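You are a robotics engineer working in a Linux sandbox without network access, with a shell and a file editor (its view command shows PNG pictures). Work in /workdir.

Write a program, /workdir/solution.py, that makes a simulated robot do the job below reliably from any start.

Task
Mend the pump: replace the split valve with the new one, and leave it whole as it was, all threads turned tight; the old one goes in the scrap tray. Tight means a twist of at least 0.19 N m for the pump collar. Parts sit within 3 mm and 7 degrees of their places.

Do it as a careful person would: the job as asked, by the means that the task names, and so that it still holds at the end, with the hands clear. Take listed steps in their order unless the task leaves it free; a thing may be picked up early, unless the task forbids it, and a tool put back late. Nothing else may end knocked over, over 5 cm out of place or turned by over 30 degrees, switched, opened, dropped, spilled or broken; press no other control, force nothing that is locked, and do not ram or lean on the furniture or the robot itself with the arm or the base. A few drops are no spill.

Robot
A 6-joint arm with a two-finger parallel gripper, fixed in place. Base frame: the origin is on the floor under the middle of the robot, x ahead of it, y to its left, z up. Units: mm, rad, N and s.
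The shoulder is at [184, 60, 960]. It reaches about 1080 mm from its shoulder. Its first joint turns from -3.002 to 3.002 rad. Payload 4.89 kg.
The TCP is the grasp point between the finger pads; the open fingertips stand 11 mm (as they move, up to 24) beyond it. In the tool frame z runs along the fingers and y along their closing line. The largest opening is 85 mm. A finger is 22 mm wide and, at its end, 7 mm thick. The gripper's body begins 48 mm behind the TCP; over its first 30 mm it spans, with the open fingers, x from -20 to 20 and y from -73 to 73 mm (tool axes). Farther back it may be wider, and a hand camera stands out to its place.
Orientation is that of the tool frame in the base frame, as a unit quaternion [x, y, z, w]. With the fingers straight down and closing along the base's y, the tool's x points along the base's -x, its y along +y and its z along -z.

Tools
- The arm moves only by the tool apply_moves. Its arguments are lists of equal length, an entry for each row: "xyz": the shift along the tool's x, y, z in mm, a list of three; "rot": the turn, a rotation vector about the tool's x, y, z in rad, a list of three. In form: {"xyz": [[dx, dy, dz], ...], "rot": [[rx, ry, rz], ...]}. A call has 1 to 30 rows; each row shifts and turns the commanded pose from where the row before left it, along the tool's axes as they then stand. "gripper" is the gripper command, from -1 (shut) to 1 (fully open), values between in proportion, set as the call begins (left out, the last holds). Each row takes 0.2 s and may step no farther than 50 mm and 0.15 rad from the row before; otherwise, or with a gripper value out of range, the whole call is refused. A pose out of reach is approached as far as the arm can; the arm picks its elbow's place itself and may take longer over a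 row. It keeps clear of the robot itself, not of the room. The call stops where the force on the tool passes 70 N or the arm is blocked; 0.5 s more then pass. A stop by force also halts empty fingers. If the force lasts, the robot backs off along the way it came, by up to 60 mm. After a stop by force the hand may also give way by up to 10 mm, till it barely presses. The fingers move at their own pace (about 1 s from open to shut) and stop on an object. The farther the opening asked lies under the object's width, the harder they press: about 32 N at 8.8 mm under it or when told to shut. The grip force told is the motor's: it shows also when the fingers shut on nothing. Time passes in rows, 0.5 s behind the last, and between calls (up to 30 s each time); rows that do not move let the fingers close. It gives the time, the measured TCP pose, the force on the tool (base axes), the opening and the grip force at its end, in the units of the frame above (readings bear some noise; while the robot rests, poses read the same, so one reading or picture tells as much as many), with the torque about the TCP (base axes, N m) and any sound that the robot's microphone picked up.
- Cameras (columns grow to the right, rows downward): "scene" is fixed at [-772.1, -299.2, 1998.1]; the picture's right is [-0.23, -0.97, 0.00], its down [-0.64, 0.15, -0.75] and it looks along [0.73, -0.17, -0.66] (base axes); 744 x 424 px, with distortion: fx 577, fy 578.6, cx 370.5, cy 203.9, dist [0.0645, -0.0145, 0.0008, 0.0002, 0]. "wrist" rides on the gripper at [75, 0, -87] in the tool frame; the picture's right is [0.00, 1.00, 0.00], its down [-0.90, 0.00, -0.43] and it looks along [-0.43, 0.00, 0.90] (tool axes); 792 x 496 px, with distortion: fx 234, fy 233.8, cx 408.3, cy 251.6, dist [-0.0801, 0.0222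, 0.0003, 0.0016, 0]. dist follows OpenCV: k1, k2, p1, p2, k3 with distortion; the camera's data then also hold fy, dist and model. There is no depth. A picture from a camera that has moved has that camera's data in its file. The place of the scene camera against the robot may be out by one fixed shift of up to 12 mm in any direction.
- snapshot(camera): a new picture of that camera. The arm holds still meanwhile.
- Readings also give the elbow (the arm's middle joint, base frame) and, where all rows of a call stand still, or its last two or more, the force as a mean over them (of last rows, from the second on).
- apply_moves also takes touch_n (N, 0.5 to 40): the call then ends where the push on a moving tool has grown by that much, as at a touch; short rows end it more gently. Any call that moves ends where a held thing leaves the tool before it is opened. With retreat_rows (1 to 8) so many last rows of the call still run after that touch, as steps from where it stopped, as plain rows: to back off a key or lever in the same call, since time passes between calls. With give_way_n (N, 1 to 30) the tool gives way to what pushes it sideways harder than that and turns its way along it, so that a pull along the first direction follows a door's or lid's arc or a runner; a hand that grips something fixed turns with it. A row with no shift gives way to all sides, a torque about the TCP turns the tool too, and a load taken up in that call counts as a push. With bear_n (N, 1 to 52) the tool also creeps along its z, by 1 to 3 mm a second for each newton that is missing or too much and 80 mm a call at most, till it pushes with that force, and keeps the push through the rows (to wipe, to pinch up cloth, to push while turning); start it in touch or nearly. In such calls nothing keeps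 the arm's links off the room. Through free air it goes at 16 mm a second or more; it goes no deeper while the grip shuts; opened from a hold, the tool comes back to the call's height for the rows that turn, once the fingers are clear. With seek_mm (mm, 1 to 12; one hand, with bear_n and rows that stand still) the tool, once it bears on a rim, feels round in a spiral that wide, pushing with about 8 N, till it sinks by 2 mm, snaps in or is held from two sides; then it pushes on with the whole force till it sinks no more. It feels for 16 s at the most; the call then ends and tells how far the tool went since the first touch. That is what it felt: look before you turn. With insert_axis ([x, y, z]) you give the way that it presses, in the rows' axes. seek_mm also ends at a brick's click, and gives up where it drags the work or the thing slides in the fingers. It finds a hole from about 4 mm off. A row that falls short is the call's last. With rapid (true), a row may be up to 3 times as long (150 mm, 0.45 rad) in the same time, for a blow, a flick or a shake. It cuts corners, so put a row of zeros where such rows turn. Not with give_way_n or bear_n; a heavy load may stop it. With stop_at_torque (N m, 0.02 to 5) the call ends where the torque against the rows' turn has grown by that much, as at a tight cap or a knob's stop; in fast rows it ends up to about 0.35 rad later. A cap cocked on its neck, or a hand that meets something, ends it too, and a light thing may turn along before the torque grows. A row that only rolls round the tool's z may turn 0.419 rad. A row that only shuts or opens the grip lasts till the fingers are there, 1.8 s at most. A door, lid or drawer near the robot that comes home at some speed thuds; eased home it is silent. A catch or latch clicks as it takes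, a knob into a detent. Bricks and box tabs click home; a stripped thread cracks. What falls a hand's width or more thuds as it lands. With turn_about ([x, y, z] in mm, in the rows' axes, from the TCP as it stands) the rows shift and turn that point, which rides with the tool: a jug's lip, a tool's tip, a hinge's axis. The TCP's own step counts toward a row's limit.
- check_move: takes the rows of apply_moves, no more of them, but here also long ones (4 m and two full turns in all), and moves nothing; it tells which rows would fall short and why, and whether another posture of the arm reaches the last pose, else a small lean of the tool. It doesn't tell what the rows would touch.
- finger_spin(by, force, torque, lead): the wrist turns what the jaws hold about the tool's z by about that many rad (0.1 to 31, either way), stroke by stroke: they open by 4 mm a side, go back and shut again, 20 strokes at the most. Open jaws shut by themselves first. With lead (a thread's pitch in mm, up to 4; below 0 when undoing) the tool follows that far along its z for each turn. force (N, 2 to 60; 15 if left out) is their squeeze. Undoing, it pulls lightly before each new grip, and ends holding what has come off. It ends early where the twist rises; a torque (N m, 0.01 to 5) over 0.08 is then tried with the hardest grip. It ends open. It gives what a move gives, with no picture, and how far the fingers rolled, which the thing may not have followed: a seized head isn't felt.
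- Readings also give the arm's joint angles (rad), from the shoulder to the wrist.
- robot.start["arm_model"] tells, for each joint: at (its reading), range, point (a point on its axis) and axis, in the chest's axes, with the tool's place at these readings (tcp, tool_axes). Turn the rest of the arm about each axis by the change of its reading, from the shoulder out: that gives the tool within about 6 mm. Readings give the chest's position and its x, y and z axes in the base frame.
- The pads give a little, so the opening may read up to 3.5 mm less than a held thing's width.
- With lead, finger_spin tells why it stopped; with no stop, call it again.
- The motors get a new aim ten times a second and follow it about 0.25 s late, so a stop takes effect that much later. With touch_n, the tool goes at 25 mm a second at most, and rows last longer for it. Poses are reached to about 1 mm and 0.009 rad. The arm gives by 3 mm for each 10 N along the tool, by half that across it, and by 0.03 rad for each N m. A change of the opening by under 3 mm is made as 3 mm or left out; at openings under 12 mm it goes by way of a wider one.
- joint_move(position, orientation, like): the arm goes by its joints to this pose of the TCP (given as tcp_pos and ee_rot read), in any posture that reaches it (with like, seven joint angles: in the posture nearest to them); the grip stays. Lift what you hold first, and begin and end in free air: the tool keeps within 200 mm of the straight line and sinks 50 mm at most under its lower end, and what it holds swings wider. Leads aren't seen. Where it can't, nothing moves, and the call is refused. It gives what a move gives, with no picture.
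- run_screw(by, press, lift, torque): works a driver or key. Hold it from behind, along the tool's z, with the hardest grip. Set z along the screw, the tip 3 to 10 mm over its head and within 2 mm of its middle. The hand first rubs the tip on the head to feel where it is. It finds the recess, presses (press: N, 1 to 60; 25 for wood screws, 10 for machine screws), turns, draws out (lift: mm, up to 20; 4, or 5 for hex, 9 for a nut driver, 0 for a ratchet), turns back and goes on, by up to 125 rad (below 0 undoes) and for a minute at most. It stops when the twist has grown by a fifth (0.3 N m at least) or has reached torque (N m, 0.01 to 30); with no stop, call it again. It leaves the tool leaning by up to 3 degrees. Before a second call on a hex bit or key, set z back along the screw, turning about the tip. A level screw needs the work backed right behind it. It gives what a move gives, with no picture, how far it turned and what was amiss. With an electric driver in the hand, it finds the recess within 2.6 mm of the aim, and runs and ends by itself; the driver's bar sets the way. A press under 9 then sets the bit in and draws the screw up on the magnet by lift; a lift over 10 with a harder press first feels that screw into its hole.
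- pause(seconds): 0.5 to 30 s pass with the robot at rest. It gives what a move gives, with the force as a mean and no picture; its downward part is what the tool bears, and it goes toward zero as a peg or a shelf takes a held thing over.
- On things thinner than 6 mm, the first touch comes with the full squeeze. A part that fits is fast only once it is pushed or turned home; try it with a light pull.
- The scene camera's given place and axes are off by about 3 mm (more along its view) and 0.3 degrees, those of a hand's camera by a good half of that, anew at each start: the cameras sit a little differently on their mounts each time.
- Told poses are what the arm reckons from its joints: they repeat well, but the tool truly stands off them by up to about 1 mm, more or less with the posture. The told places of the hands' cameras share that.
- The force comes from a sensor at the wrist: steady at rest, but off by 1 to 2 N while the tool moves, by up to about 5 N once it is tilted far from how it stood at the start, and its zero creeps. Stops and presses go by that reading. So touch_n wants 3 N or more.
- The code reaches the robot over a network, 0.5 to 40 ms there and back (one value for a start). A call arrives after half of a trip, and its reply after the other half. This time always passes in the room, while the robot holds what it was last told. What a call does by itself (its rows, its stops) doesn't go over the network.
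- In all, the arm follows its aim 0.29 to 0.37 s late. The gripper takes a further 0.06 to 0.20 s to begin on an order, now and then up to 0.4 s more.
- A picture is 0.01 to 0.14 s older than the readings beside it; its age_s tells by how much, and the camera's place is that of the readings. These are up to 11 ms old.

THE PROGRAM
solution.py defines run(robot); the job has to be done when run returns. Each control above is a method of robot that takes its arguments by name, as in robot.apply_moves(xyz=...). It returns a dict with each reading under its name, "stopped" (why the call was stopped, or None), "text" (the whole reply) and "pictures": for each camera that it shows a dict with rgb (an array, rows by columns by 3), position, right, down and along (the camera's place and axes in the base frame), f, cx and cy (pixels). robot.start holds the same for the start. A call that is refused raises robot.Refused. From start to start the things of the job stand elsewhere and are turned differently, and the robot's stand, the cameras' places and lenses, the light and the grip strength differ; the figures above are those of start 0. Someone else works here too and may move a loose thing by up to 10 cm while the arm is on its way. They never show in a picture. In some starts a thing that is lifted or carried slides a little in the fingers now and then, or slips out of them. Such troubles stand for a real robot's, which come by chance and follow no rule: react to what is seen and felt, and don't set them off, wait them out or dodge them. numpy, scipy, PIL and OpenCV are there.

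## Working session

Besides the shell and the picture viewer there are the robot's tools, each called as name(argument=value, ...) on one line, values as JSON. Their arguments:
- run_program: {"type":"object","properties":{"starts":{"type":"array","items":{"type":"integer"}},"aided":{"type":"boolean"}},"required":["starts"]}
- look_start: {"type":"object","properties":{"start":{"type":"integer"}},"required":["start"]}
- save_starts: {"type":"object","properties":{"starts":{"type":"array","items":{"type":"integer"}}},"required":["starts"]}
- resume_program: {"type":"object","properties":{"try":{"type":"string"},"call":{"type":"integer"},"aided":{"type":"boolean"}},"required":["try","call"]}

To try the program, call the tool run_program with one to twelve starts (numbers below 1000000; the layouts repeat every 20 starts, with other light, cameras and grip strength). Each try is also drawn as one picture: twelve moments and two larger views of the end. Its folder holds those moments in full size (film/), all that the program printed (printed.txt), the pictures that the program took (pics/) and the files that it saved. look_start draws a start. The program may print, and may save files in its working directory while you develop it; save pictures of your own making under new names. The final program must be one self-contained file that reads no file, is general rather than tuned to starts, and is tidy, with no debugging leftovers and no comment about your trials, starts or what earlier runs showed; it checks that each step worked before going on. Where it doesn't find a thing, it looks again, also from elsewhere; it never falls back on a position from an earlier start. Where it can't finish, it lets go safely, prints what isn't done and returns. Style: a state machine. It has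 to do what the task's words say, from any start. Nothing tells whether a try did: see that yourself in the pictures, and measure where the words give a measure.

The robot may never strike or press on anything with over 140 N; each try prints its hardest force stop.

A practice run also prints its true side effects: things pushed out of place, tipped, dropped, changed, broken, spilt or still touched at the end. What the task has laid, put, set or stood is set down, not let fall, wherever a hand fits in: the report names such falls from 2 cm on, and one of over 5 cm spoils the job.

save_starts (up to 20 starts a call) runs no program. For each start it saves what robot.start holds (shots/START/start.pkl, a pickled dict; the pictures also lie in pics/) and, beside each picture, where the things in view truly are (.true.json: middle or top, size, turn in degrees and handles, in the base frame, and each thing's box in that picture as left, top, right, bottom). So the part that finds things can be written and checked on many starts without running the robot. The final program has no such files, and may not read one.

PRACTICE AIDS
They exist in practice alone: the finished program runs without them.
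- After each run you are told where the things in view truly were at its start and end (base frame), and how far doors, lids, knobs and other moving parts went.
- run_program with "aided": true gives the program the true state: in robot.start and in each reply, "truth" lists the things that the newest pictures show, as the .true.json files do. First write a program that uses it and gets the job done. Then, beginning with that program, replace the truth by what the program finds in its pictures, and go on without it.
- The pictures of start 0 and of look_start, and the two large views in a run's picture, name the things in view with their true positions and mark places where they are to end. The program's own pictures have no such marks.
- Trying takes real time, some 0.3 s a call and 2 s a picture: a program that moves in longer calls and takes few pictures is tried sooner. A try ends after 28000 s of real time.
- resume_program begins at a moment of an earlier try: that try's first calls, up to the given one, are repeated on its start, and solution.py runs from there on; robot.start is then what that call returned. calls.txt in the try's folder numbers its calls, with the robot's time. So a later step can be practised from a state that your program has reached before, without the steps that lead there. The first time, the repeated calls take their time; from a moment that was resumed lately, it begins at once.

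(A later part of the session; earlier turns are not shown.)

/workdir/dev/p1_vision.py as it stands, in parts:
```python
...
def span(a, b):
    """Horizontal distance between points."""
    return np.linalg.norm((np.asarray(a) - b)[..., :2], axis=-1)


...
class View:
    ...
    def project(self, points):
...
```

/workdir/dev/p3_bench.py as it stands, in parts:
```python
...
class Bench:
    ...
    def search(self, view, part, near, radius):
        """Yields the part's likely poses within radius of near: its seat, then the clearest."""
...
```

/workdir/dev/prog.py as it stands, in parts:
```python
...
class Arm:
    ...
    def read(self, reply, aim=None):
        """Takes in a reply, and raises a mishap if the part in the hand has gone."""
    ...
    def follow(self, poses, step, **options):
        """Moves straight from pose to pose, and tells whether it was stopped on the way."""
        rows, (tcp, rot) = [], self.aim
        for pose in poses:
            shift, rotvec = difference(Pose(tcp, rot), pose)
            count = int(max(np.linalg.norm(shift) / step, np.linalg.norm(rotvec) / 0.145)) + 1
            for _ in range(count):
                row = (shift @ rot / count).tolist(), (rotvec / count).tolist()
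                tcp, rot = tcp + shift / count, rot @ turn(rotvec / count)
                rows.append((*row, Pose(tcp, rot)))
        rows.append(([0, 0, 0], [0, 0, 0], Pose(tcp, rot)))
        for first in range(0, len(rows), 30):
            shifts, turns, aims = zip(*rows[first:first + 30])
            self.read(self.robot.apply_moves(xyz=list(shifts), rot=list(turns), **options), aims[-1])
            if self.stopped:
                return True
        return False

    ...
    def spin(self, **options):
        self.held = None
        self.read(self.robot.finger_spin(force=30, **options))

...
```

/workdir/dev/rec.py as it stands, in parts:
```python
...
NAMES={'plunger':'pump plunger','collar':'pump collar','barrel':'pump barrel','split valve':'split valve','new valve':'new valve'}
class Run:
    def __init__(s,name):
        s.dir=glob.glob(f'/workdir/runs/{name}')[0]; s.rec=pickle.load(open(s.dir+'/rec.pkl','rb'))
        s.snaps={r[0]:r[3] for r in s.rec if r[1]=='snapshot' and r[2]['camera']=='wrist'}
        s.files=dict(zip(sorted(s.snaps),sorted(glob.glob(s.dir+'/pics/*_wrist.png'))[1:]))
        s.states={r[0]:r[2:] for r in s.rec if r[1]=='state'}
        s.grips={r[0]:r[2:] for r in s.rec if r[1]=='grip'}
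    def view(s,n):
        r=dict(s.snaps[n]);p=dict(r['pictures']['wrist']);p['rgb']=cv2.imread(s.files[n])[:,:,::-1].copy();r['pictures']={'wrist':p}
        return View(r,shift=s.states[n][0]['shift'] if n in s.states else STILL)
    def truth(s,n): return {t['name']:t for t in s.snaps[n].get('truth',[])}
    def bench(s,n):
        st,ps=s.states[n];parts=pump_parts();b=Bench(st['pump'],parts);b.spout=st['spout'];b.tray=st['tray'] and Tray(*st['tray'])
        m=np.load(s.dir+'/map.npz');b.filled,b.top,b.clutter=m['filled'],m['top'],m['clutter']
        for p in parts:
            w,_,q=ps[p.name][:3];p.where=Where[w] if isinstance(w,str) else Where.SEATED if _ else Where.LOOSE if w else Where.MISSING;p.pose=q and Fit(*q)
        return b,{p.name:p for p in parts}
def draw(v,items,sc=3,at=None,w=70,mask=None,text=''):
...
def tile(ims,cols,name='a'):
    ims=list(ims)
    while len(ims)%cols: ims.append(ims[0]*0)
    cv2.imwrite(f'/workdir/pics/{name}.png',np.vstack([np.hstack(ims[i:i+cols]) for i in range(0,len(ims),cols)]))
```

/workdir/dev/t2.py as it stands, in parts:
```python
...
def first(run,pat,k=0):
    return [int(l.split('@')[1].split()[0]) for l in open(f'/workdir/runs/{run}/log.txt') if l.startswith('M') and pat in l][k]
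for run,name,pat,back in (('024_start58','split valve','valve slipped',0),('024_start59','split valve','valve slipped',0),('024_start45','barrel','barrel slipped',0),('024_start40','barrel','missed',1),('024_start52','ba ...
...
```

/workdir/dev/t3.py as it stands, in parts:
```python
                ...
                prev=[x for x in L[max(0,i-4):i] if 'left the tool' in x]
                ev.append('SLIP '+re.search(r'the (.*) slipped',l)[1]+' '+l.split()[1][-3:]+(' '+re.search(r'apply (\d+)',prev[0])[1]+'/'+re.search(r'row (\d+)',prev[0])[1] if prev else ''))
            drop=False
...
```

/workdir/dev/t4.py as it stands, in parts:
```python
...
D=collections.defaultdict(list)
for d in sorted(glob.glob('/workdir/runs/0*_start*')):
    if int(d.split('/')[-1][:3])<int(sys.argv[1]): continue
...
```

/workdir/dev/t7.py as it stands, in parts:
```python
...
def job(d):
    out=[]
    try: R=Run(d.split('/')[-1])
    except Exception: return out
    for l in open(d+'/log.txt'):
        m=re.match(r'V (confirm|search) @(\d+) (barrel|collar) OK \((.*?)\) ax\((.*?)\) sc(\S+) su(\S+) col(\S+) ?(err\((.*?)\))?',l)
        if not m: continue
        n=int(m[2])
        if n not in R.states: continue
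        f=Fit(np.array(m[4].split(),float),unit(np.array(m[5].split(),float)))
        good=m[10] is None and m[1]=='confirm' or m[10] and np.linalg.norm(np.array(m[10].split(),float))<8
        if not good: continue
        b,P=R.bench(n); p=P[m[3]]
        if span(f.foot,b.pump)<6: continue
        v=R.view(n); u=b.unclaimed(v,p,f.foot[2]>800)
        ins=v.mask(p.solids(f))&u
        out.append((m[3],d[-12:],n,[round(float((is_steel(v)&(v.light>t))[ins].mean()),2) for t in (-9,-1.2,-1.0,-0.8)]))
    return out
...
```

run_program(starts=[70,71,72,73,74,75,76,77,78,79], aided=true)

```text
start 70: the program ran to its end; ended at 781 s after 326 calls; force stops 0; side effects: none; picture: runs/034_start70/film.png
truly, at the start (base frame, mm): new valve middle [661.0, -622.0, 757.0], turned -40.0 degrees; pump barrel middle [520.0, -495.0, 869.0], turned 180.0 degrees; pump plunger middle [520.0, -495.0, 904.0], turned 180.0 degrees; pump collar middle [520.0, -495.0, 838.0], turned 180.0 degrees; plunger top middle [520.0, -495.0, 939.0], turned 180.0 degrees; spump scrap top [260.0, -579.0, 744.0], turned 150.0 degrees
truly, at the end (base frame, mm): pump barrel middle [520.0, -495.0, 869.0], turned -112.0 degrees; pump plunger middle [520.0, -494.0, 904.0], turned -180.0 degrees; pump collar middle [520.0, -495.0, 838.0], turned 179.0 degrees; plunger top middle [520.0, -494.0, 939.0], turned -180.0 degrees; split valve middle [259.0, -580.0, 754.0], turned -150.0 degrees; spump scrap top [259.0, -580.0, 744.0], turned 149.0 degrees; scrap tray middle [259.0, -580.0, 755.0], turned 149.0 degrees; plunger rest middle [795.0, -564.0, 754.0], turned 178.0 degrees
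Trying to lift the barrel off: the barrel slipped out of the fingers.
Trying to put the split valve in the scrap tray: the split valve slipped out of the fingers.
Trying to put the split valve in the scrap tray: the split valve is not where it was.
Trying to put the split valve in the scrap tray: the split valve is not where it was.
Trying to fit the new valve: the new valve slipped out of the fingers.
The pump is mended and the split valve is in the scrap tray.
calls 326 clock 780.7

start 71: the program ran to its end; ended at 742 s after 312 calls; force stops 0; side effects: none; picture: runs/034_start71/film.png
truly, at the start (base frame, mm): new valve middle [682.0, -320.0, 757.0], turned 165.0 degrees; pump barrel middle [470.0, -495.0, 869.0], turned 180.0 degrees; pump plunger middle [470.0, -495.0, 904.0], turned 180.0 degrees; pump collar middle [470.0, -495.0, 838.0], turned 180.0 degrees; plunger top middle [470.0, -495.0, 939.0], turned 180.0 degrees; spump scrap top [240.0, -672.0, 744.0], turned 154.0 degrees
truly, at the end (base frame, mm): pump barrel middle [470.0, -495.0, 869.0], turned -167.0 degrees; pump plunger middle [471.0, -495.0, 904.0], turned 143.0 degrees; pump collar middle [470.0, -495.0, 838.0], turned -136.0 degrees; plunger top middle [471.0, -495.0, 939.0], turned 143.0 degrees; split valve middle [238.0, -670.0, 761.0], turned 135.0 degrees; spump scrap top [240.0, -672.0, 744.0], turned 154.0 degrees; plunger rest middle [740.0, -565.0, 754.0], turned 180.0 degrees; scrap tray middle [240.0, -672.0, 755.0], turned 154.0 degrees; sauce pump leaflet middle [674.0, -786.0, 873.0], turned 166.0 degrees
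Trying to lift the barrel off: the barrel slipped out of the fingers.
Trying to fit the new valve: the new valve slipped out of the fingers.
Trying to fit the new valve: the new valve is not where it was.
Trying to put the collar back: the collar slipped out of the fingers.
Trying to put the plunger back: the plunger slipped out of the fingers.
The pump is mended and the split valve is in the scrap tray.
calls 312 clock 742.2

start 72: the program ran to its end; ended at 3076 s after 865 calls; force stops 0; side effects: spump barrel on the floor; picture: runs/034_start72/film.png
truly, at the start (base frame, mm): new valve middle [371.0, 543.0, 757.0], turned 125.0 degrees; pump barrel middle [530.0, 545.0, 869.0], turned 0.0 degrees; pump plunger middle [530.0, 545.0, 904.0], turned 0.0 degrees; pump collar middle [530.0, 545.0, 838.0], turned 0.0 degrees; plunger top middle [530.0, 545.0, 939.0], turned 0.0 degrees; spump scrap top [727.0, 519.0, 744.0], turned 15.0 degrees
truly, at the end (base frame, mm): new valve middle [371.0, 543.0, 757.0], turned 125.0 degrees; pump plunger middle [370.0, 644.0, 773.0], turned 30.0 degrees; pump collar middle [151.0, 533.0, 749.0], turned 21.0 degrees; plunger top middle [370.0, 644.0, 808.0], turned 30.0 degrees; split valve middle [530.0, 545.0, 842.0], turned 0.0 degrees; spump scrap top [727.0, 519.0, 744.0], turned 15.0 degrees; scrap tray middle [727.0, 519.0, 755.0], turned 15.0 degrees
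Trying to lift the barrel off: the barrel slipped out of the fingers.
Trying to lift the barrel off: the barrel is not in sight.
Trying to lift the barrel off: the barrel is not in sight.
Trying to lift the barrel off: the barrel is not where it was.
Trying to lift the barrel off: the barrel is not in sight.
Trying to lift the barrel off: the barrel is not in sight.
Trying to lift the barrel off: the barrel is not in sight.
Trying to lift the barrel off: the barrel is not in sight.
Trying to lift the barrel off: the barrel is not in sight.
Not done: lift the barrel off; put the split valve in the scrap tray; fit the new valve; put the barrel back; put the collar back; tighten the collar; put the plunger back; check the finished work.
calls 865 clock 3075.5

start 73: the program ran to its end; ended at 753 s after 295 calls; force stops 0; side effects: none; picture: runs/034_start73/film.png
truly, at the start (base frame, mm): new valve middle [749.0, -550.0, 757.0], turned 120.0 degrees; pump barrel middle [620.0, -645.0, 869.0], turned 180.0 degrees; pump plunger middle [620.0, -645.0, 904.0], turned 180.0 degrees; pump collar middle [620.0, -645.0, 838.0], turned 180.0 degrees; plunger top middle [620.0, -645.0, 939.0], turned 180.0 degrees; spump scrap top [359.0, -739.0, 744.0], turned -172.0 degrees
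truly, at the end (base frame, mm): pump barrel middle [620.0, -645.0, 869.0], turned -31.0 degrees; pump plunger middle [620.0, -645.0, 904.0], turned 180.0 degrees; pump collar middle [620.0, -645.0, 838.0], turned 160.0 degrees; plunger top middle [620.0, -645.0, 939.0], turned 180.0 degrees; split valve middle [357.0, -756.0, 754.0], turned -120.0 degrees; spump scrap top [358.0, -755.0, 744.0], turned -163.0 degrees; plunger rest middle [890.0, -715.0, 754.0], turned 180.0 degrees; scrap tray middle [358.0, -755.0, 755.0], turned -163.0 degrees; sauce pump leaflet middle [892.0, -897.0, 873.0], turned -175.0 degrees
Trying to lift the barrel off: the barrel slipped out of the fingers.
Trying to lift the barrel off: something is in the way of the barrel.
Trying to put the split valve in the scrap tray: the split valve slipped out of the fingers.
Trying to fit the new valve: the new valve slipped out of the fingers.
The pump is mended and the split valve is in the scrap tray.
calls 295 clock 752.8

start 74: the program ran to its end; ended at 784 s after 343 calls; force stops 0; side effects: none; picture: runs/034_start74/film.png
truly, at the start (base frame, mm): new valve middle [535.0, 475.0, 757.0], turned 179.0 degrees; pump barrel middle [645.0, 570.0, 869.0], turned -90.0 degrees; pump plunger middle [645.0, 570.0, 904.0], turned -90.0 degrees; pump collar middle [645.0, 570.0, 838.0], turned -90.0 degrees; plunger top middle [645.0, 570.0, 939.0], turned -90.0 degrees; spump scrap top [756.0, 317.0, 744.0], turned -53.0 degrees
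truly, at the end (base frame, mm): pump barrel middle [645.0, 570.0, 869.0], turned 152.0 degrees; pump plunger middle [645.0, 570.0, 904.0], turned -52.0 degrees; pump collar middle [645.0, 570.0, 838.0], turned -23.0 degrees; plunger top middle [645.0, 570.0, 939.0], turned -52.0 degrees; split valve middle [758.0, 314.0, 761.0], turned -105.0 degrees; spump scrap top [758.0, 315.0, 744.0], turned -52.0 degrees; plunger rest middle [715.0, 840.0, 754.0], turned -90.0 degrees; scrap tray middle [758.0, 315.0, 755.0], turned -52.0 degrees
Trying to unscrew the collar: the collar slipped out of the fingers.
Trying to unscrew the collar: the collar is not where it was.
Trying to fit the new valve: the new valve slipped out of the fingers.
Trying to put the barrel back: the barrel slipped out of the fingers.
The pump is mended and the split valve is in the scrap tray.
calls 343 clock 783.9

start 75: the program ran to its end; ended at 2194 s after 691 calls; force stops 0; side effects: none; picture: runs/034_start75/film.png
truly, at the start (base frame, mm): new valve middle [661.0, -323.0, 757.0], turned -137.0 degrees; pump barrel middle [520.0, -495.0, 869.0], turned 180.0 degrees; pump plunger middle [520.0, -495.0, 904.0], turned 180.0 degrees; pump collar middle [520.0, -495.0, 838.0], turned 180.0 degrees; plunger top middle [520.0, -495.0, 939.0], turned 180.0 degrees; spump scrap top [262.0, -500.0, 744.0], turned 141.0 degrees; scrap tray middle [262.0, -500.0, 755.0], turned 141.0 degrees
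truly, at the end (base frame, mm): new valve middle [661.0, -323.0, 757.0], turned -137.0 degrees; pump barrel middle [520.0, -495.0, 869.0], turned 180.0 degrees; pump plunger middle [507.0, -601.0, 755.0], turned -128.0 degrees; pump collar middle [520.0, -495.0, 838.0], turned 180.0 degrees; plunger top middle [538.0, -617.0, 760.0], turned -128.0 degrees; split valve middle [520.0, -495.0, 842.0], turned -180.0 degrees; spump scrap top [262.0, -500.0, 744.0], turned 141.0 degrees; sauce pump leaflet middle [719.0, -771.0, 873.0], turned -169.0 degrees; plunger rest middle [790.0, -565.0, 754.0], turned -180.0 degrees; scrap tray middle [262.0, -500.0, 755.0], turned 141.0 degrees
Trying to take the plunger out: the plunger slipped out of the fingers.
Trying to take the plunger out: something is in the hand's way.
Trying to take the plunger out: the plunger cannot be gripped from above.
Trying to take the plunger out: the plunger cannot be gripped from above.
Trying to take the plunger out: the plunger cannot be gripped from above.
Trying to take the plunger out: something is in the hand's way.
Trying to take the plunger out: something is in the hand's way.
Trying to take the plunger out: something is in the hand's way.
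Trying to take the plunger out: something is in the hand's way.
Not done: take the plunger out; unscrew the collar; lift the barrel off; put the split valve in the scrap tray; fit the new valve; put the barrel back; put the collar back; tighten the collar; put the plunger back; check the finished work.
calls 691 clock 2194.4

start 76: the program ran to its end; ended at 742 s after 294 calls; force stops 0; side effects: none; picture: runs/034_start76/film.png
truly, at the start (base frame, mm): new valve middle [619.0, -438.0, 757.0], turned 65.0 degrees; pump barrel middle [520.0, -545.0, 869.0], turned 180.0 degrees; pump plunger middle [520.0, -545.0, 904.0], turned 180.0 degrees; pump collar middle [520.0, -545.0, 838.0], turned 180.0 degrees; plunger top middle [520.0, -545.0, 939.0], turned 180.0 degrees; spump scrap top [338.0, -577.0, 744.0], turned -164.0 degrees
truly, at the end (base frame, mm): pump barrel middle [520.0, -545.0, 869.0], turned -173.0 degrees; pump plunger middle [521.0, -545.0, 904.0], turned 180.0 degrees; pump collar middle [520.0, -545.0, 838.0], turned -73.0 degrees; plunger top middle [521.0, -545.0, 939.0], turned 180.0 degrees; split valve middle [339.0, -576.0, 761.0], turned 165.0 degrees; spump scrap top [338.0, -576.0, 744.0], turned -164.0 degrees; scrap tray middle [338.0, -576.0, 755.0], turned -164.0 degrees; plunger rest middle [790.0, -615.0, 754.0], turned 180.0 degrees; sauce pump leaflet middle [747.0, -798.0, 873.0], turned 168.0 degrees
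Trying to put the barrel back: the barrel slipped out of the fingers.
Trying to put the collar back: the collar slipped out of the fingers.
The pump is mended and the split valve is in the scrap tray.
calls 294 clock 741.8

start 77: the program ran to its end; ended at 783 s after 326 calls; force stops 0; side effects: none; picture: runs/034_start77/film.png
truly, at the start (base frame, mm): new valve middle [600.0, -356.0, 757.0], turned -101.0 degrees; pump barrel middle [470.0, -495.0, 869.0], turned 180.0 degrees; pump plunger middle [470.0, -495.0, 904.0], turned 180.0 degrees; pump collar middle [470.0, -495.0, 838.0], turned 180.0 degrees; plunger top middle [470.0, -495.0, 939.0], turned 180.0 degrees; spump scrap top [233.0, -459.0, 744.0], turned -156.0 degrees
truly, at the end (base frame, mm): pump barrel middle [470.0, -495.0, 869.0], turned -62.0 degrees; pump plunger middle [470.0, -495.0, 904.0], turned -180.0 degrees; pump collar middle [470.0, -495.0, 838.0], turned 175.0 degrees; plunger top middle [470.0, -495.0, 939.0], turned -180.0 degrees; split valve middle [235.0, -458.0, 761.0], turned 150.0 degrees; spump scrap top [233.0, -459.0, 744.0], turned -156.0 degrees; scrap tray middle [233.0, -459.0, 755.0], turned -156.0 degrees; plunger rest middle [740.0, -565.0, 754.0], turned 180.0 degrees; sauce pump leaflet middle [689.0, -771.0, 873.0], turned 179.0 degrees
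Trying to unscrew the collar: the collar slipped out of the fingers.
Trying to put the split valve in the scrap tray: the split valve slipped out of the fingers.
Trying to fit the new valve: the new valve slipped out of the fingers.
Trying to put the barrel back: the barrel slipped out of the fingers.
The pump is mended and the split valve is in the scrap tray.
calls 326 clock 782.7

start 78: the program ran to its end; ended at 1843 s after 503 calls; force stops 0; side effects: spump barrel on the floor; picture: runs/034_start78/film.png
truly, at the start (base frame, mm): new valve middle [511.0, -476.0, 757.0], turned -1.0 degrees; pump barrel middle [520.0, -595.0, 869.0], turned 180.0 degrees; pump plunger middle [520.0, -595.0, 904.0], turned 180.0 degrees; pump collar middle [520.0, -595.0, 838.0], turned 180.0 degrees; plunger top middle [520.0, -595.0, 939.0], turned 180.0 degrees; spump scrap top [304.0, -665.0, 744.0], turned 150.0 degrees
truly, at the end (base frame, mm): new valve middle [511.0, -476.0, 757.0], turned -1.0 degrees; pump barrel middle [564.0, 246.0, 17.0], turned -179.0 degrees; pump plunger middle [153.0, -583.0, 773.0], turned 9.0 degrees; pump collar middle [192.0, -779.0, 749.0], turned 154.0 degrees; plunger top middle [153.0, -583.0, 808.0], turned 9.0 degrees; split valve middle [520.0, -595.0, 842.0], turned -179.0 degrees; spump scrap top [309.0, -662.0, 744.0], turned 153.0 degrees; scrap tray middle [309.0, -662.0, 755.0], turned 153.0 degrees
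Trying to take the plunger out: the plunger slipped out of the fingers.
Trying to take the plunger out: the plunger is not where it was.
Trying to lift the barrel off: the barrel slipped out of the fingers.
Trying to lift the barrel off: the barrel is not in sight.
Trying to lift the barrel off: the barrel is not in sight.
Trying to lift the barrel off: the barrel is not in sight.
Trying to lift the barrel off: the barrel is not in sight.
Trying to lift the barrel off: the barrel is not in sight.
Trying to lift the barrel off: the barrel is not in sight.
Trying to lift the barrel off: the barrel is not in sight.
Trying to lift the barrel off: the barrel is not in sight.
Not done: lift the barrel off; put the split valve in the scrap tray; fit the new valve; put the barrel back; put the collar back; tighten the collar; put the plunger back; check the finished work.
calls 503 clock 1842.9

start 79: the program ran to its end; ended at 2300 s after 739 calls; force stops 1, the hardest at 70 N; side effects: none; picture: runs/034_start79/film.png
truly, at the start (base frame, mm): new valve middle [799.0, -466.0, 757.0], turned -161.0 degrees; pump barrel middle [570.0, -495.0, 869.0], turned 180.0 degrees; pump plunger middle [570.0, -495.0, 904.0], turned 180.0 degrees; pump collar middle [570.0, -495.0, 838.0], turned 180.0 degrees; plunger top middle [570.0, -495.0, 939.0], turned 180.0 degrees; spump scrap top [313.0, -447.0, 744.0], turned 162.0 degrees
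truly, at the end (base frame, mm): new valve middle [799.0, -466.0, 757.0], turned -161.0 degrees; pump plunger middle [437.0, -655.0, 773.0], turned 165.0 degrees; plunger top middle [437.0, -655.0, 808.0], turned 165.0 degrees; spump scrap top [313.0, -447.0, 744.0], turned 162.0 degrees; sauce pump leaflet middle [844.0, -769.0, 873.0], turned -180.0 degrees; plunger rest middle [840.0, -565.0, 754.0], turned 180.0 degrees
Trying to unscrew the collar: the collar slipped out of the fingers.
Trying to lift the barrel off: the barrel slipped out of the fingers.
Trying to lift the barrel off: something is in the hand's way.
Trying to lift the barrel off: something is in the hand's way.
Trying to lift the barrel off: something is in the hand's way.
Trying to lift the barrel off: the barrel is not where it was.
Trying to lift the barrel off: the barrel cannot be gripped from above.
Trying to lift the barrel off: something is in the hand's way.
Trying to lift the barrel off: something is in the hand's way.
Trying to lift the barrel off: the arm was stopped: stopped in row 4: the force on the tool passed its limit at 70 N (the readings are from after the stop); the commanded pose is now the measured one.
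Not done: lift the barrel off; put the split valve in the scrap tray; fit the new valve; put the barrel back; put the collar back; tighten the collar; put the plunger back; check the finished work.
calls 739 clock 2300.0
```

```bash
cd /workdir/dev; grep -B6 -m1 "passed its limit" ../runs/034_start79/log.txt | cut -c1-150; cat > t5.py <<'EOF'
from rec import *
import re
ims=[]
def first(run,pat,k=0):
    return [int(l.split('@')[1].split()[0]) for l in open(f'/workdir/runs/{run}/log.txt') if l.startswith('M') and pat in l and '@' in l][k]
for run,name,pat in (('034_start75','plunger','plunger slipped'),('034_start79','barrel','barrel slipped')):
    R=Run(run); n0=first(run,pat); ns=[k for k in sorted(R.states) if k>n0 and 'centre' in R.truth(k).get(NAMES[name],{})]
    for part in np.array_split(ns,12)[0][:3],np.array_split(ns,6)[1],np.array_split(ns,6)[3],ns[-6:]:
        n=min(part,key=lambda k:np.linalg.norm(R.view(k).project(np.array(R.truth(k)[NAMES[name]]['centre']))-[400,200]))
        t=R.truth(n)[NAMES[name]]; b,P=R.bench(n); v=R.view(n)
        print(run,n,t['centre'],t.get('tilt'),'r',round(span(t['centre'],b.pump)))
        ims.append(draw(v,[],sc=1.2,at=t['centre'],w=125,text=f'{run[-2:]} {n}'))
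tile(ims,4)
EOF
python3 t5.py; cat > t8.py <<'EOF'
from rec import *
import re,os
rows=[]
for d in sorted(glob.glob('/workdir/runs/0*_start*')):
    if int(d.split('/')[-1][:3])<14 or not os.path.exists(d+'/rec.pkl'): continue
    L=open(d+'/log.txt').read().split('\n'); R=None; drop=None
    for i,l in enumerate(L):
        if l.startswith('M DROP'): drop=l
        if 'slipped out' in l:
            name=re.search(r'the (.*) slipped',l)[1]; n=int(l.split('@')[1].split()[0])
            try:
                R=R or Run(d.split('/')[-1]); st=R.states[min(k for k in R.states if k>n)][0]
            except Exception: drop=None; continue
            tcp=np.array([x for x in R.rec if x[0]==n and x[1] in('apply_moves','finger_spin')][0][3]['tcp_pos'])
            ts=[R.truth(k)[NAMES[name]]['centre'] for k in sorted(R.snaps) if k>n and NAMES[name] in R.truth(k)]
            if not drop: print(d[-12:],l.split()[1],name,'tcp r',round(span(tcp,st['pump'])),'h',round(tcp[2]-740),'->',ts and (round(span(ts[0],tcp)),ts[0][2]-740))
            drop=None
EOF
python3 t8.py
```

```text
 735 t2284 apply 22  (557.2 -581.8 1000.9) j0.00 F(0 0 -1) Tz-0.01 op51.9 0.0
V tray None [313.0, -447.0, 744.0]
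V confirm @736 plunger OK (435.9 -655.0 740.8) ax(0.00 -0.00 1.00) sc1.68 su0.91 col0.68 err(-1.1 -0.0 0.8) truetilt 0 0.1s
V search @736 barrel OK (703.8 -954.4 760.6) ax(-0.94 -0.33 -0.07) sc1.70 su0.79 col0.45 err(110.7 -359.0 1.2) truetilt 94 10.5s
 737 t2296 apply 2  (557.3 -581.2 1027.9) j-0.00 F(0 -0 -1) Tz-0.03 op51.9 0.0
 738 t2299 apply 10  (589.4 -832.9 1028.1) j0.30 F(1 0 -1) Tz-0.08 op51.9 0.1
 739 t2300 apply 5  (591.6 -839.3 1010.6) j0.30 F(1 0 0) Tz-0.11 op56.1 0.1 stopped in row 4: the force on the tool passed its limit at 70 N (the read
034_start75 31 [507.0, -601.0, 755.0] 82 r 108
034_start75 222 [507.0, -601.0, 755.0] 82 r 108
034_start75 408 [507.0, -601.0, 755.0] 82 r 108
034_start75 675 [507.0, -601.0, 755.0] 82 r 108
034_start79 136 [556.0, -635.0, 757.0] 94 r 140
034_start79 294 [575.0, -627.0, 757.0] 94 r 132
034_start79 528 [563.0, -606.0, 757.0] 94 r 111
034_start79 736 [563.0, -606.0, 757.0] 94 r 111
/014_start13 COLLAR_OFF collar tcp r 354 h 53 -> (7, 9.0)
s/014_start3 BARREL_OFF barrel tcp r 1 h 189 -> (2, 129.0)
/015_start13 BARREL_OFF barrel tcp r 86 h 188 -> (93, 17.0)
/016_start12 BARREL_OFF barrel tcp r 128 h 189 -> (66, 117.0)
s/016_start2 BARREL_ON barrel tcp r 462 h 161 -> (1, 32.0)
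s/016_start3 BARREL_ON barrel tcp r 362 h 157 -> (51, 17.0)
s/016_start4 BARREL_OFF barrel tcp r 206 h 121 -> (1, 32.0)
/017_start10 BARREL_OFF barrel tcp r 174 h 194 -> (23, 32.0)
s/017_start9 BARREL_OFF barrel tcp r 179 h 207 -> (73, 17.0)
s/019_start1 BARREL_ON barrel tcp r 222 h 194 -> (86, 17.0)
/019_start17 SCRAP_VALVE split valve tcp r 1 h 150 -> (1, 102.0)
/020_start23 COLLAR_ON collar tcp r 221 h 206 -> (2, 51.0)
/020_start23 COLLAR_ON collar tcp r 63 h 207 -> (246, 26.0)
/020_start32 COLLAR_OFF collar tcp r 225 h 130 -> (2, 49.0)
/020_start32 COLLAR_OFF collar tcp r 217 h 62 -> (55, 9.0)
021_start105 BARREL_OFF barrel tcp r 195 h 196 -> []
021_start109 COLLAR_OFF collar tcp r 265 h 208 -> []
023_start211 SCRAP_VALVE split valve tcp r 1 h 148 -> []
023_start217 VALVE_IN new valve tcp r 87 h 155 -> []
/024_start52 PLUNGER_OUT plunger tcp r 265 h 51 -> (126, 15.0)
/025_start41 SCRAP_VALVE split valve tcp r 63 h 169 -> (15, 95.0)
/025_start48 VALVE_IN new valve tcp r 254 h 156 -> (209, -730.0)
/025_start58 BARREL_ON barrel tcp r 157 h 161 -> (36, 33.0)
/029_start62 BARREL_OFF barrel tcp r 89 h 204 -> (987, -723.0)
/029_start63 BARREL_ON barrel tcp r 198 h 151 -> (43, 17.0)
/029_start63 COLLAR_ON collar tcp r 177 h 138 -> (13, 9.0)
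/029_start66 PLUNGER_OUT plunger tcp r 187 h 70 -> (34, 15.0)
/034_start71 VALVE_IN new valve tcp r 170 h 155 -> (83, 10.0)
/034_start71 COLLAR_ON collar tcp r 132 h 207 -> (104, 9.0)
/034_start77 SCRAP_VALVE split valve tcp r 0 h 170 -> (3, 107.0)
/034_start77 BARREL_ON barrel tcp r 72 h 194 -> (173, 17.0)
```

```bash
cd /workdir/dev; wc -l p*.py; cat build.sh; ls /workdir/runs | tail -5
```

```text
   399 p1_vision.py
   205 p2_arm.py
   333 p3_bench.py
   407 p4_hand.py
   313 p5_job.py
  1657 prog.py
  3314 total
#!/bin/bash
cd /workdir/dev
cat p1_vision.py p2_arm.py p3_bench.py p4_hand.py p5_job.py > prog.py
cat prog.py "$@" > ../solution.py
python3 -m py_compile ../solution.py && wc -l prog.py
python3 -m pyflakes prog.py 2>/dev/null
034_start75
034_start76
034_start77
034_start78
034_start79
```

```bash
cd /workdir/dev; cat p2_arm.py
```

```text
# ---------------------------------------------------------------- the arm

BASE = np.array([60.0, 0.0, 960.0])    # on the first joint's axis, at shoulder height
UPPER_ARM, FOREARM = 425.0, 392.0
REACH = UPPER_ARM + FOREARM - 9        # just short of straight
MAX_ROLL = 2.85
TRAVEL_STEP, CARRY_STEP, FEEL_STEP = 40.0, 20.0, 2.5    # mm for each row
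TOUCH = 4.0
RING = np.array([level(angle) for angle in np.linspace(0, 2 * np.pi, 16, endpoint=False)])
WRIST_HOUSING = np.vstack([62 * RING - 30 * UP, 42 * RING - 55 * UP, 20 * RING - 62 * UP])
# In the tool frame: the camera, and points on its box and on the gripper's body.
CAMERA = np.array([75.0, 0.0, -87.0])
HAND_BODY = np.vstack([grid((55, 76, 97), (-24, 0, 24), (-72, -91, -110))]
                      + [43 * RING - back * TOOL_Z for back in range(80, 200, 22)])

Pose = collections.namedtuple("Pose", "tcp rot")


class Mishap(Exception):
    """A step did not work out."""


def wrist_joints(tcp, along):
    """The middles of the three wrist joints, from the hand back."""
    last = tcp - 242 * along
    heading = bearing(last - BASE) - np.arcsin(134 / max(span(last, BASE), 135))
    side = level(heading + np.pi / 2)
    middle = last - 100 * unit(np.cross(along, side))
    return last, middle, middle - 134 * side


def elbow(wrist):
    """The middle of the elbow, given that of the wrist joint next to it."""
    length = np.linalg.norm(wrist - BASE)
    along = (length ** 2 + UPPER_ARM ** 2 - FOREARM ** 2) / (2 * length)
    rise = np.sqrt(max(UPPER_ARM ** 2 - along ** 2, 0))
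    return BASE + frame(unit(wrist - BASE), UP) @ [rise, 0, along]


def overreach(tcp, along):
    return np.linalg.norm(wrist_joints(tcp, along)[2] - BASE) - REACH


def rolled(tcp, along, roll):
    """The pose that points along this way, with the last joint at roll."""
    last, middle, _ = wrist_joints(tcp, along)
    return Pose(tcp, frame(along, middle - last) @ turn(roll * TOOL_Z))


def roll_of(pose):
    return bearing(pose.rot[:, 0] @ rolled(pose.tcp, pose.rot[:, 2], 0).rot)


def reachable(pose):
    return overreach(pose.tcp, pose.rot[:, 2]) <= 0 and abs(roll_of(pose)) < MAX_ROLL


def drawn_in(tcp, along, roll):
    """Like rolled, but drawn in towards the robot as far as the reach demands."""
    for _ in range(3):
        tcp = tcp - level(bearing(tcp - BASE)) * 1.1 * max(overreach(tcp, along), 0)
    return rolled(tcp, along, roll)


def viewpoint(tcp, roll=0.0, lean=0.0):
    """A pose that looks down from tcp, leaning outwards where that is far off."""
    lean = np.clip(overreach(tcp, -UP) / 250, lean, 0.5)
    return drawn_in(tcp, np.sin(lean) * level(bearing(tcp - BASE)) - np.cos(lean) * UP, roll)


def raised(pose, by):
    return Pose(pose.tcp + by * UP, pose.rot)


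def difference(start, end):
    """The shift (base axes) and the turn (tool axes) from one pose to another."""
    return end.tcp - start.tcp, Rotation.from_matrix(start.rot.T @ end.rot).as_rotvec()


def sweep(start, end, z, step):
    """Poses at height z, on an arc round the robot from over start to over end."""
    first, last = (np.r_[bearing(p.tcp - BASE), span(p.tcp, BASE), roll_of(p), p.rot[:, 2]]
                   for p in (start, end))
    change = last - first
    change[0] = wrap(change[0])
    length = np.hypot(change[0] * max(first[1], last[1]), change[1])
    turning = abs(change[0]) + abs(change[2]) + np.linalg.norm(change[3:])
    shares = np.linspace(0, 1, int(max(length / step, turning / 0.13)) + 2)
    return [drawn_in(at_height(BASE + radius * level(angle), z), unit(np.array(along)), roll)
            for angle, radius, roll, *along in first + np.outer(shares, change)]


def hand_points(pose, opening):
    """Points on the fingers, gripper, camera, wrist and forearm that could meet something."""
    half, tip = opening / 2, fingertip(opening)
    finger = np.vstack([grid((-11, 0, 11), (half, half + 7), (tip, tip - 12)),
                        grid((-9, 0, 9), (half + 15,), (tip - 20,)),
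                        grid((-19, -6, 6, 19), (half + 14, half + 28), (tip - 40,)),
                        grid((-20, -7, 7, 20), np.linspace(6, 72, 6), (-52, -70))])
    local = np.vstack([finger, finger * [1, -1, 1], HAND_BODY])
    joints = wrist_joints(pose.tcp, pose.rot[:, 2])
    forearm = np.linspace(joints[2], elbow(joints[2]), 12)[2:, None] + 32 * RING[::4] - 45 * UP
    return np.vstack([pose.tcp + local @ pose.rot.T, *forearm]
                     + [joint + WRIST_HOUSING for joint in joints])


class Arm:
    """The robot's controls and its latest readings.

    Rows start from the commanded pose, which the robot does not tell; aim is its estimate.
    """

    def __init__(self, robot):
        self.robot = robot
        self.held = None
        self.read(robot.start)

    def read(self, reply, aim=None):
        """Takes in a reply, and raises a mishap if the part in the hand has gone."""
        self.readings, self.stopped = reply, reply["stopped"]
        self.pose = Pose(np.array(reply["tcp_pos"], float),
                         Rotation.from_quat(reply["ee_rot"]).as_matrix())
        self.opening, self.squeeze = reply["opening"], reply["finger_force"]
        self.aim = self.pose
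        if aim and not self.stopped:
            shift, rotvec = difference(aim, self.pose)
            if np.linalg.norm(shift) < 3 and np.linalg.norm(rotvec) < 0.03:
                self.aim = Pose(aim.tcp + 0.3 * shift, aim.rot @ turn(0.3 * rotvec))
        if self.held and (self.opening < self.held.narrowest - 6 or "left the tool" in reply["text"]):
            part = self.held
            part.pose, part.where = part.held_at(self.pose), Where.MISSING
            self.open_to(part.opening)
            raise Mishap(f"the {part.name} slipped out of the fingers")

    def follow(self, poses, step, **options):
        """Moves straight from pose to pose, and tells whether it was stopped on the way."""
        rows, (tcp, rot) = [], self.aim
        for pose in poses:
            shift, rotvec = difference(Pose(tcp, rot), pose)
            count = int(max(np.linalg.norm(shift) / step, np.linalg.norm(rotvec) / 0.145)) + 1
            for _ in range(count):
                row = (shift @ rot / count).tolist(), (rotvec / count).tolist()
                tcp, rot = tcp + shift / count, rot @ turn(rotvec / count)
                rows.append((*row, Pose(tcp, rot)))
        rows.append(([0, 0, 0], [0, 0, 0], Pose(tcp, rot)))
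        for first in range(0, len(rows), 30):
            shifts, turns, aims = zip(*rows[first:first + 30])
            self.read(self.robot.apply_moves(xyz=list(shifts), rot=list(turns), **options), aims[-1])
            if self.stopped:
                return True
        return False

    def move(self, *poses):
        """Moves through free air."""
        if self.follow(poses, 1.05 * (CARRY_STEP if self.held else TRAVEL_STEP)):
            raise Mishap(f"the arm was stopped: {self.stopped}")

    def adjust(self, pose):
        """Moves to a pose, unless it is as good as there."""
        shift, rotvec = difference(self.aim, pose)
        if np.linalg.norm(shift) > 0.4 or np.linalg.norm(rotvec) > 0.01:
            self.move(pose)

    def cross(self, goal, z=0.0):
        """Goes up to at least height z, round the robot to over the goal, and down to it."""
        z = max(z, self.aim.tcp[2], goal.tcp[2])
        path = sweep(self.aim, goal, z, CARRY_STEP if self.held else TRAVEL_STEP)
        if z > self.aim.tcp[2] + 2:
            self.move(path[0])
        self.move(*path)
        self.adjust(goal)

    def feel(self, pose, step=FEEL_STEP, force=TOUCH):
        """Moves slowly towards a pose, and tells whether it touched something first."""
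        return self.follow([pose], step, touch_n=force)

    def press(self, force, **options):
        """Bears straight down with this force."""
        self.read(self.robot.apply_moves(xyz=[[0, 0, 0]] * 8, rot=[[0, 0, 0]] * 8, bear_n=force,
                                         insert_axis=(-UP @ self.pose.rot).tolist(), **options))

    def set_gripper(self, command):
        self.read(self.robot.apply_moves(xyz=[[0, 0, 0]], rot=[[0, 0, 0]], gripper=command), self.aim)

    def open_to(self, opening):
        self.held = None
        if abs(opening - self.opening) > 2 or self.squeeze > 2:
            self.set_gripper(min(float(opening) / 42.5 - 1, 1.0))

    def shut(self):
        self.set_gripper(-1.0)

    def holds(self, part):
        """Whether the fingers squeeze something as wide as the part is at its grip or its rim."""
        width = part.grips[attitude(part.pose.axis)][1]
        return self.squeeze > 5 and width - 4.5 < self.opening < 2 * part.shape.radius + 2.5

    def spin(self, **options):
        self.held = None
        self.read(self.robot.finger_spin(force=30, **options))

    def look(self, shift=STILL):
        return View({**self.readings, **self.robot.snapshot(camera="wrist")}, shift)
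```

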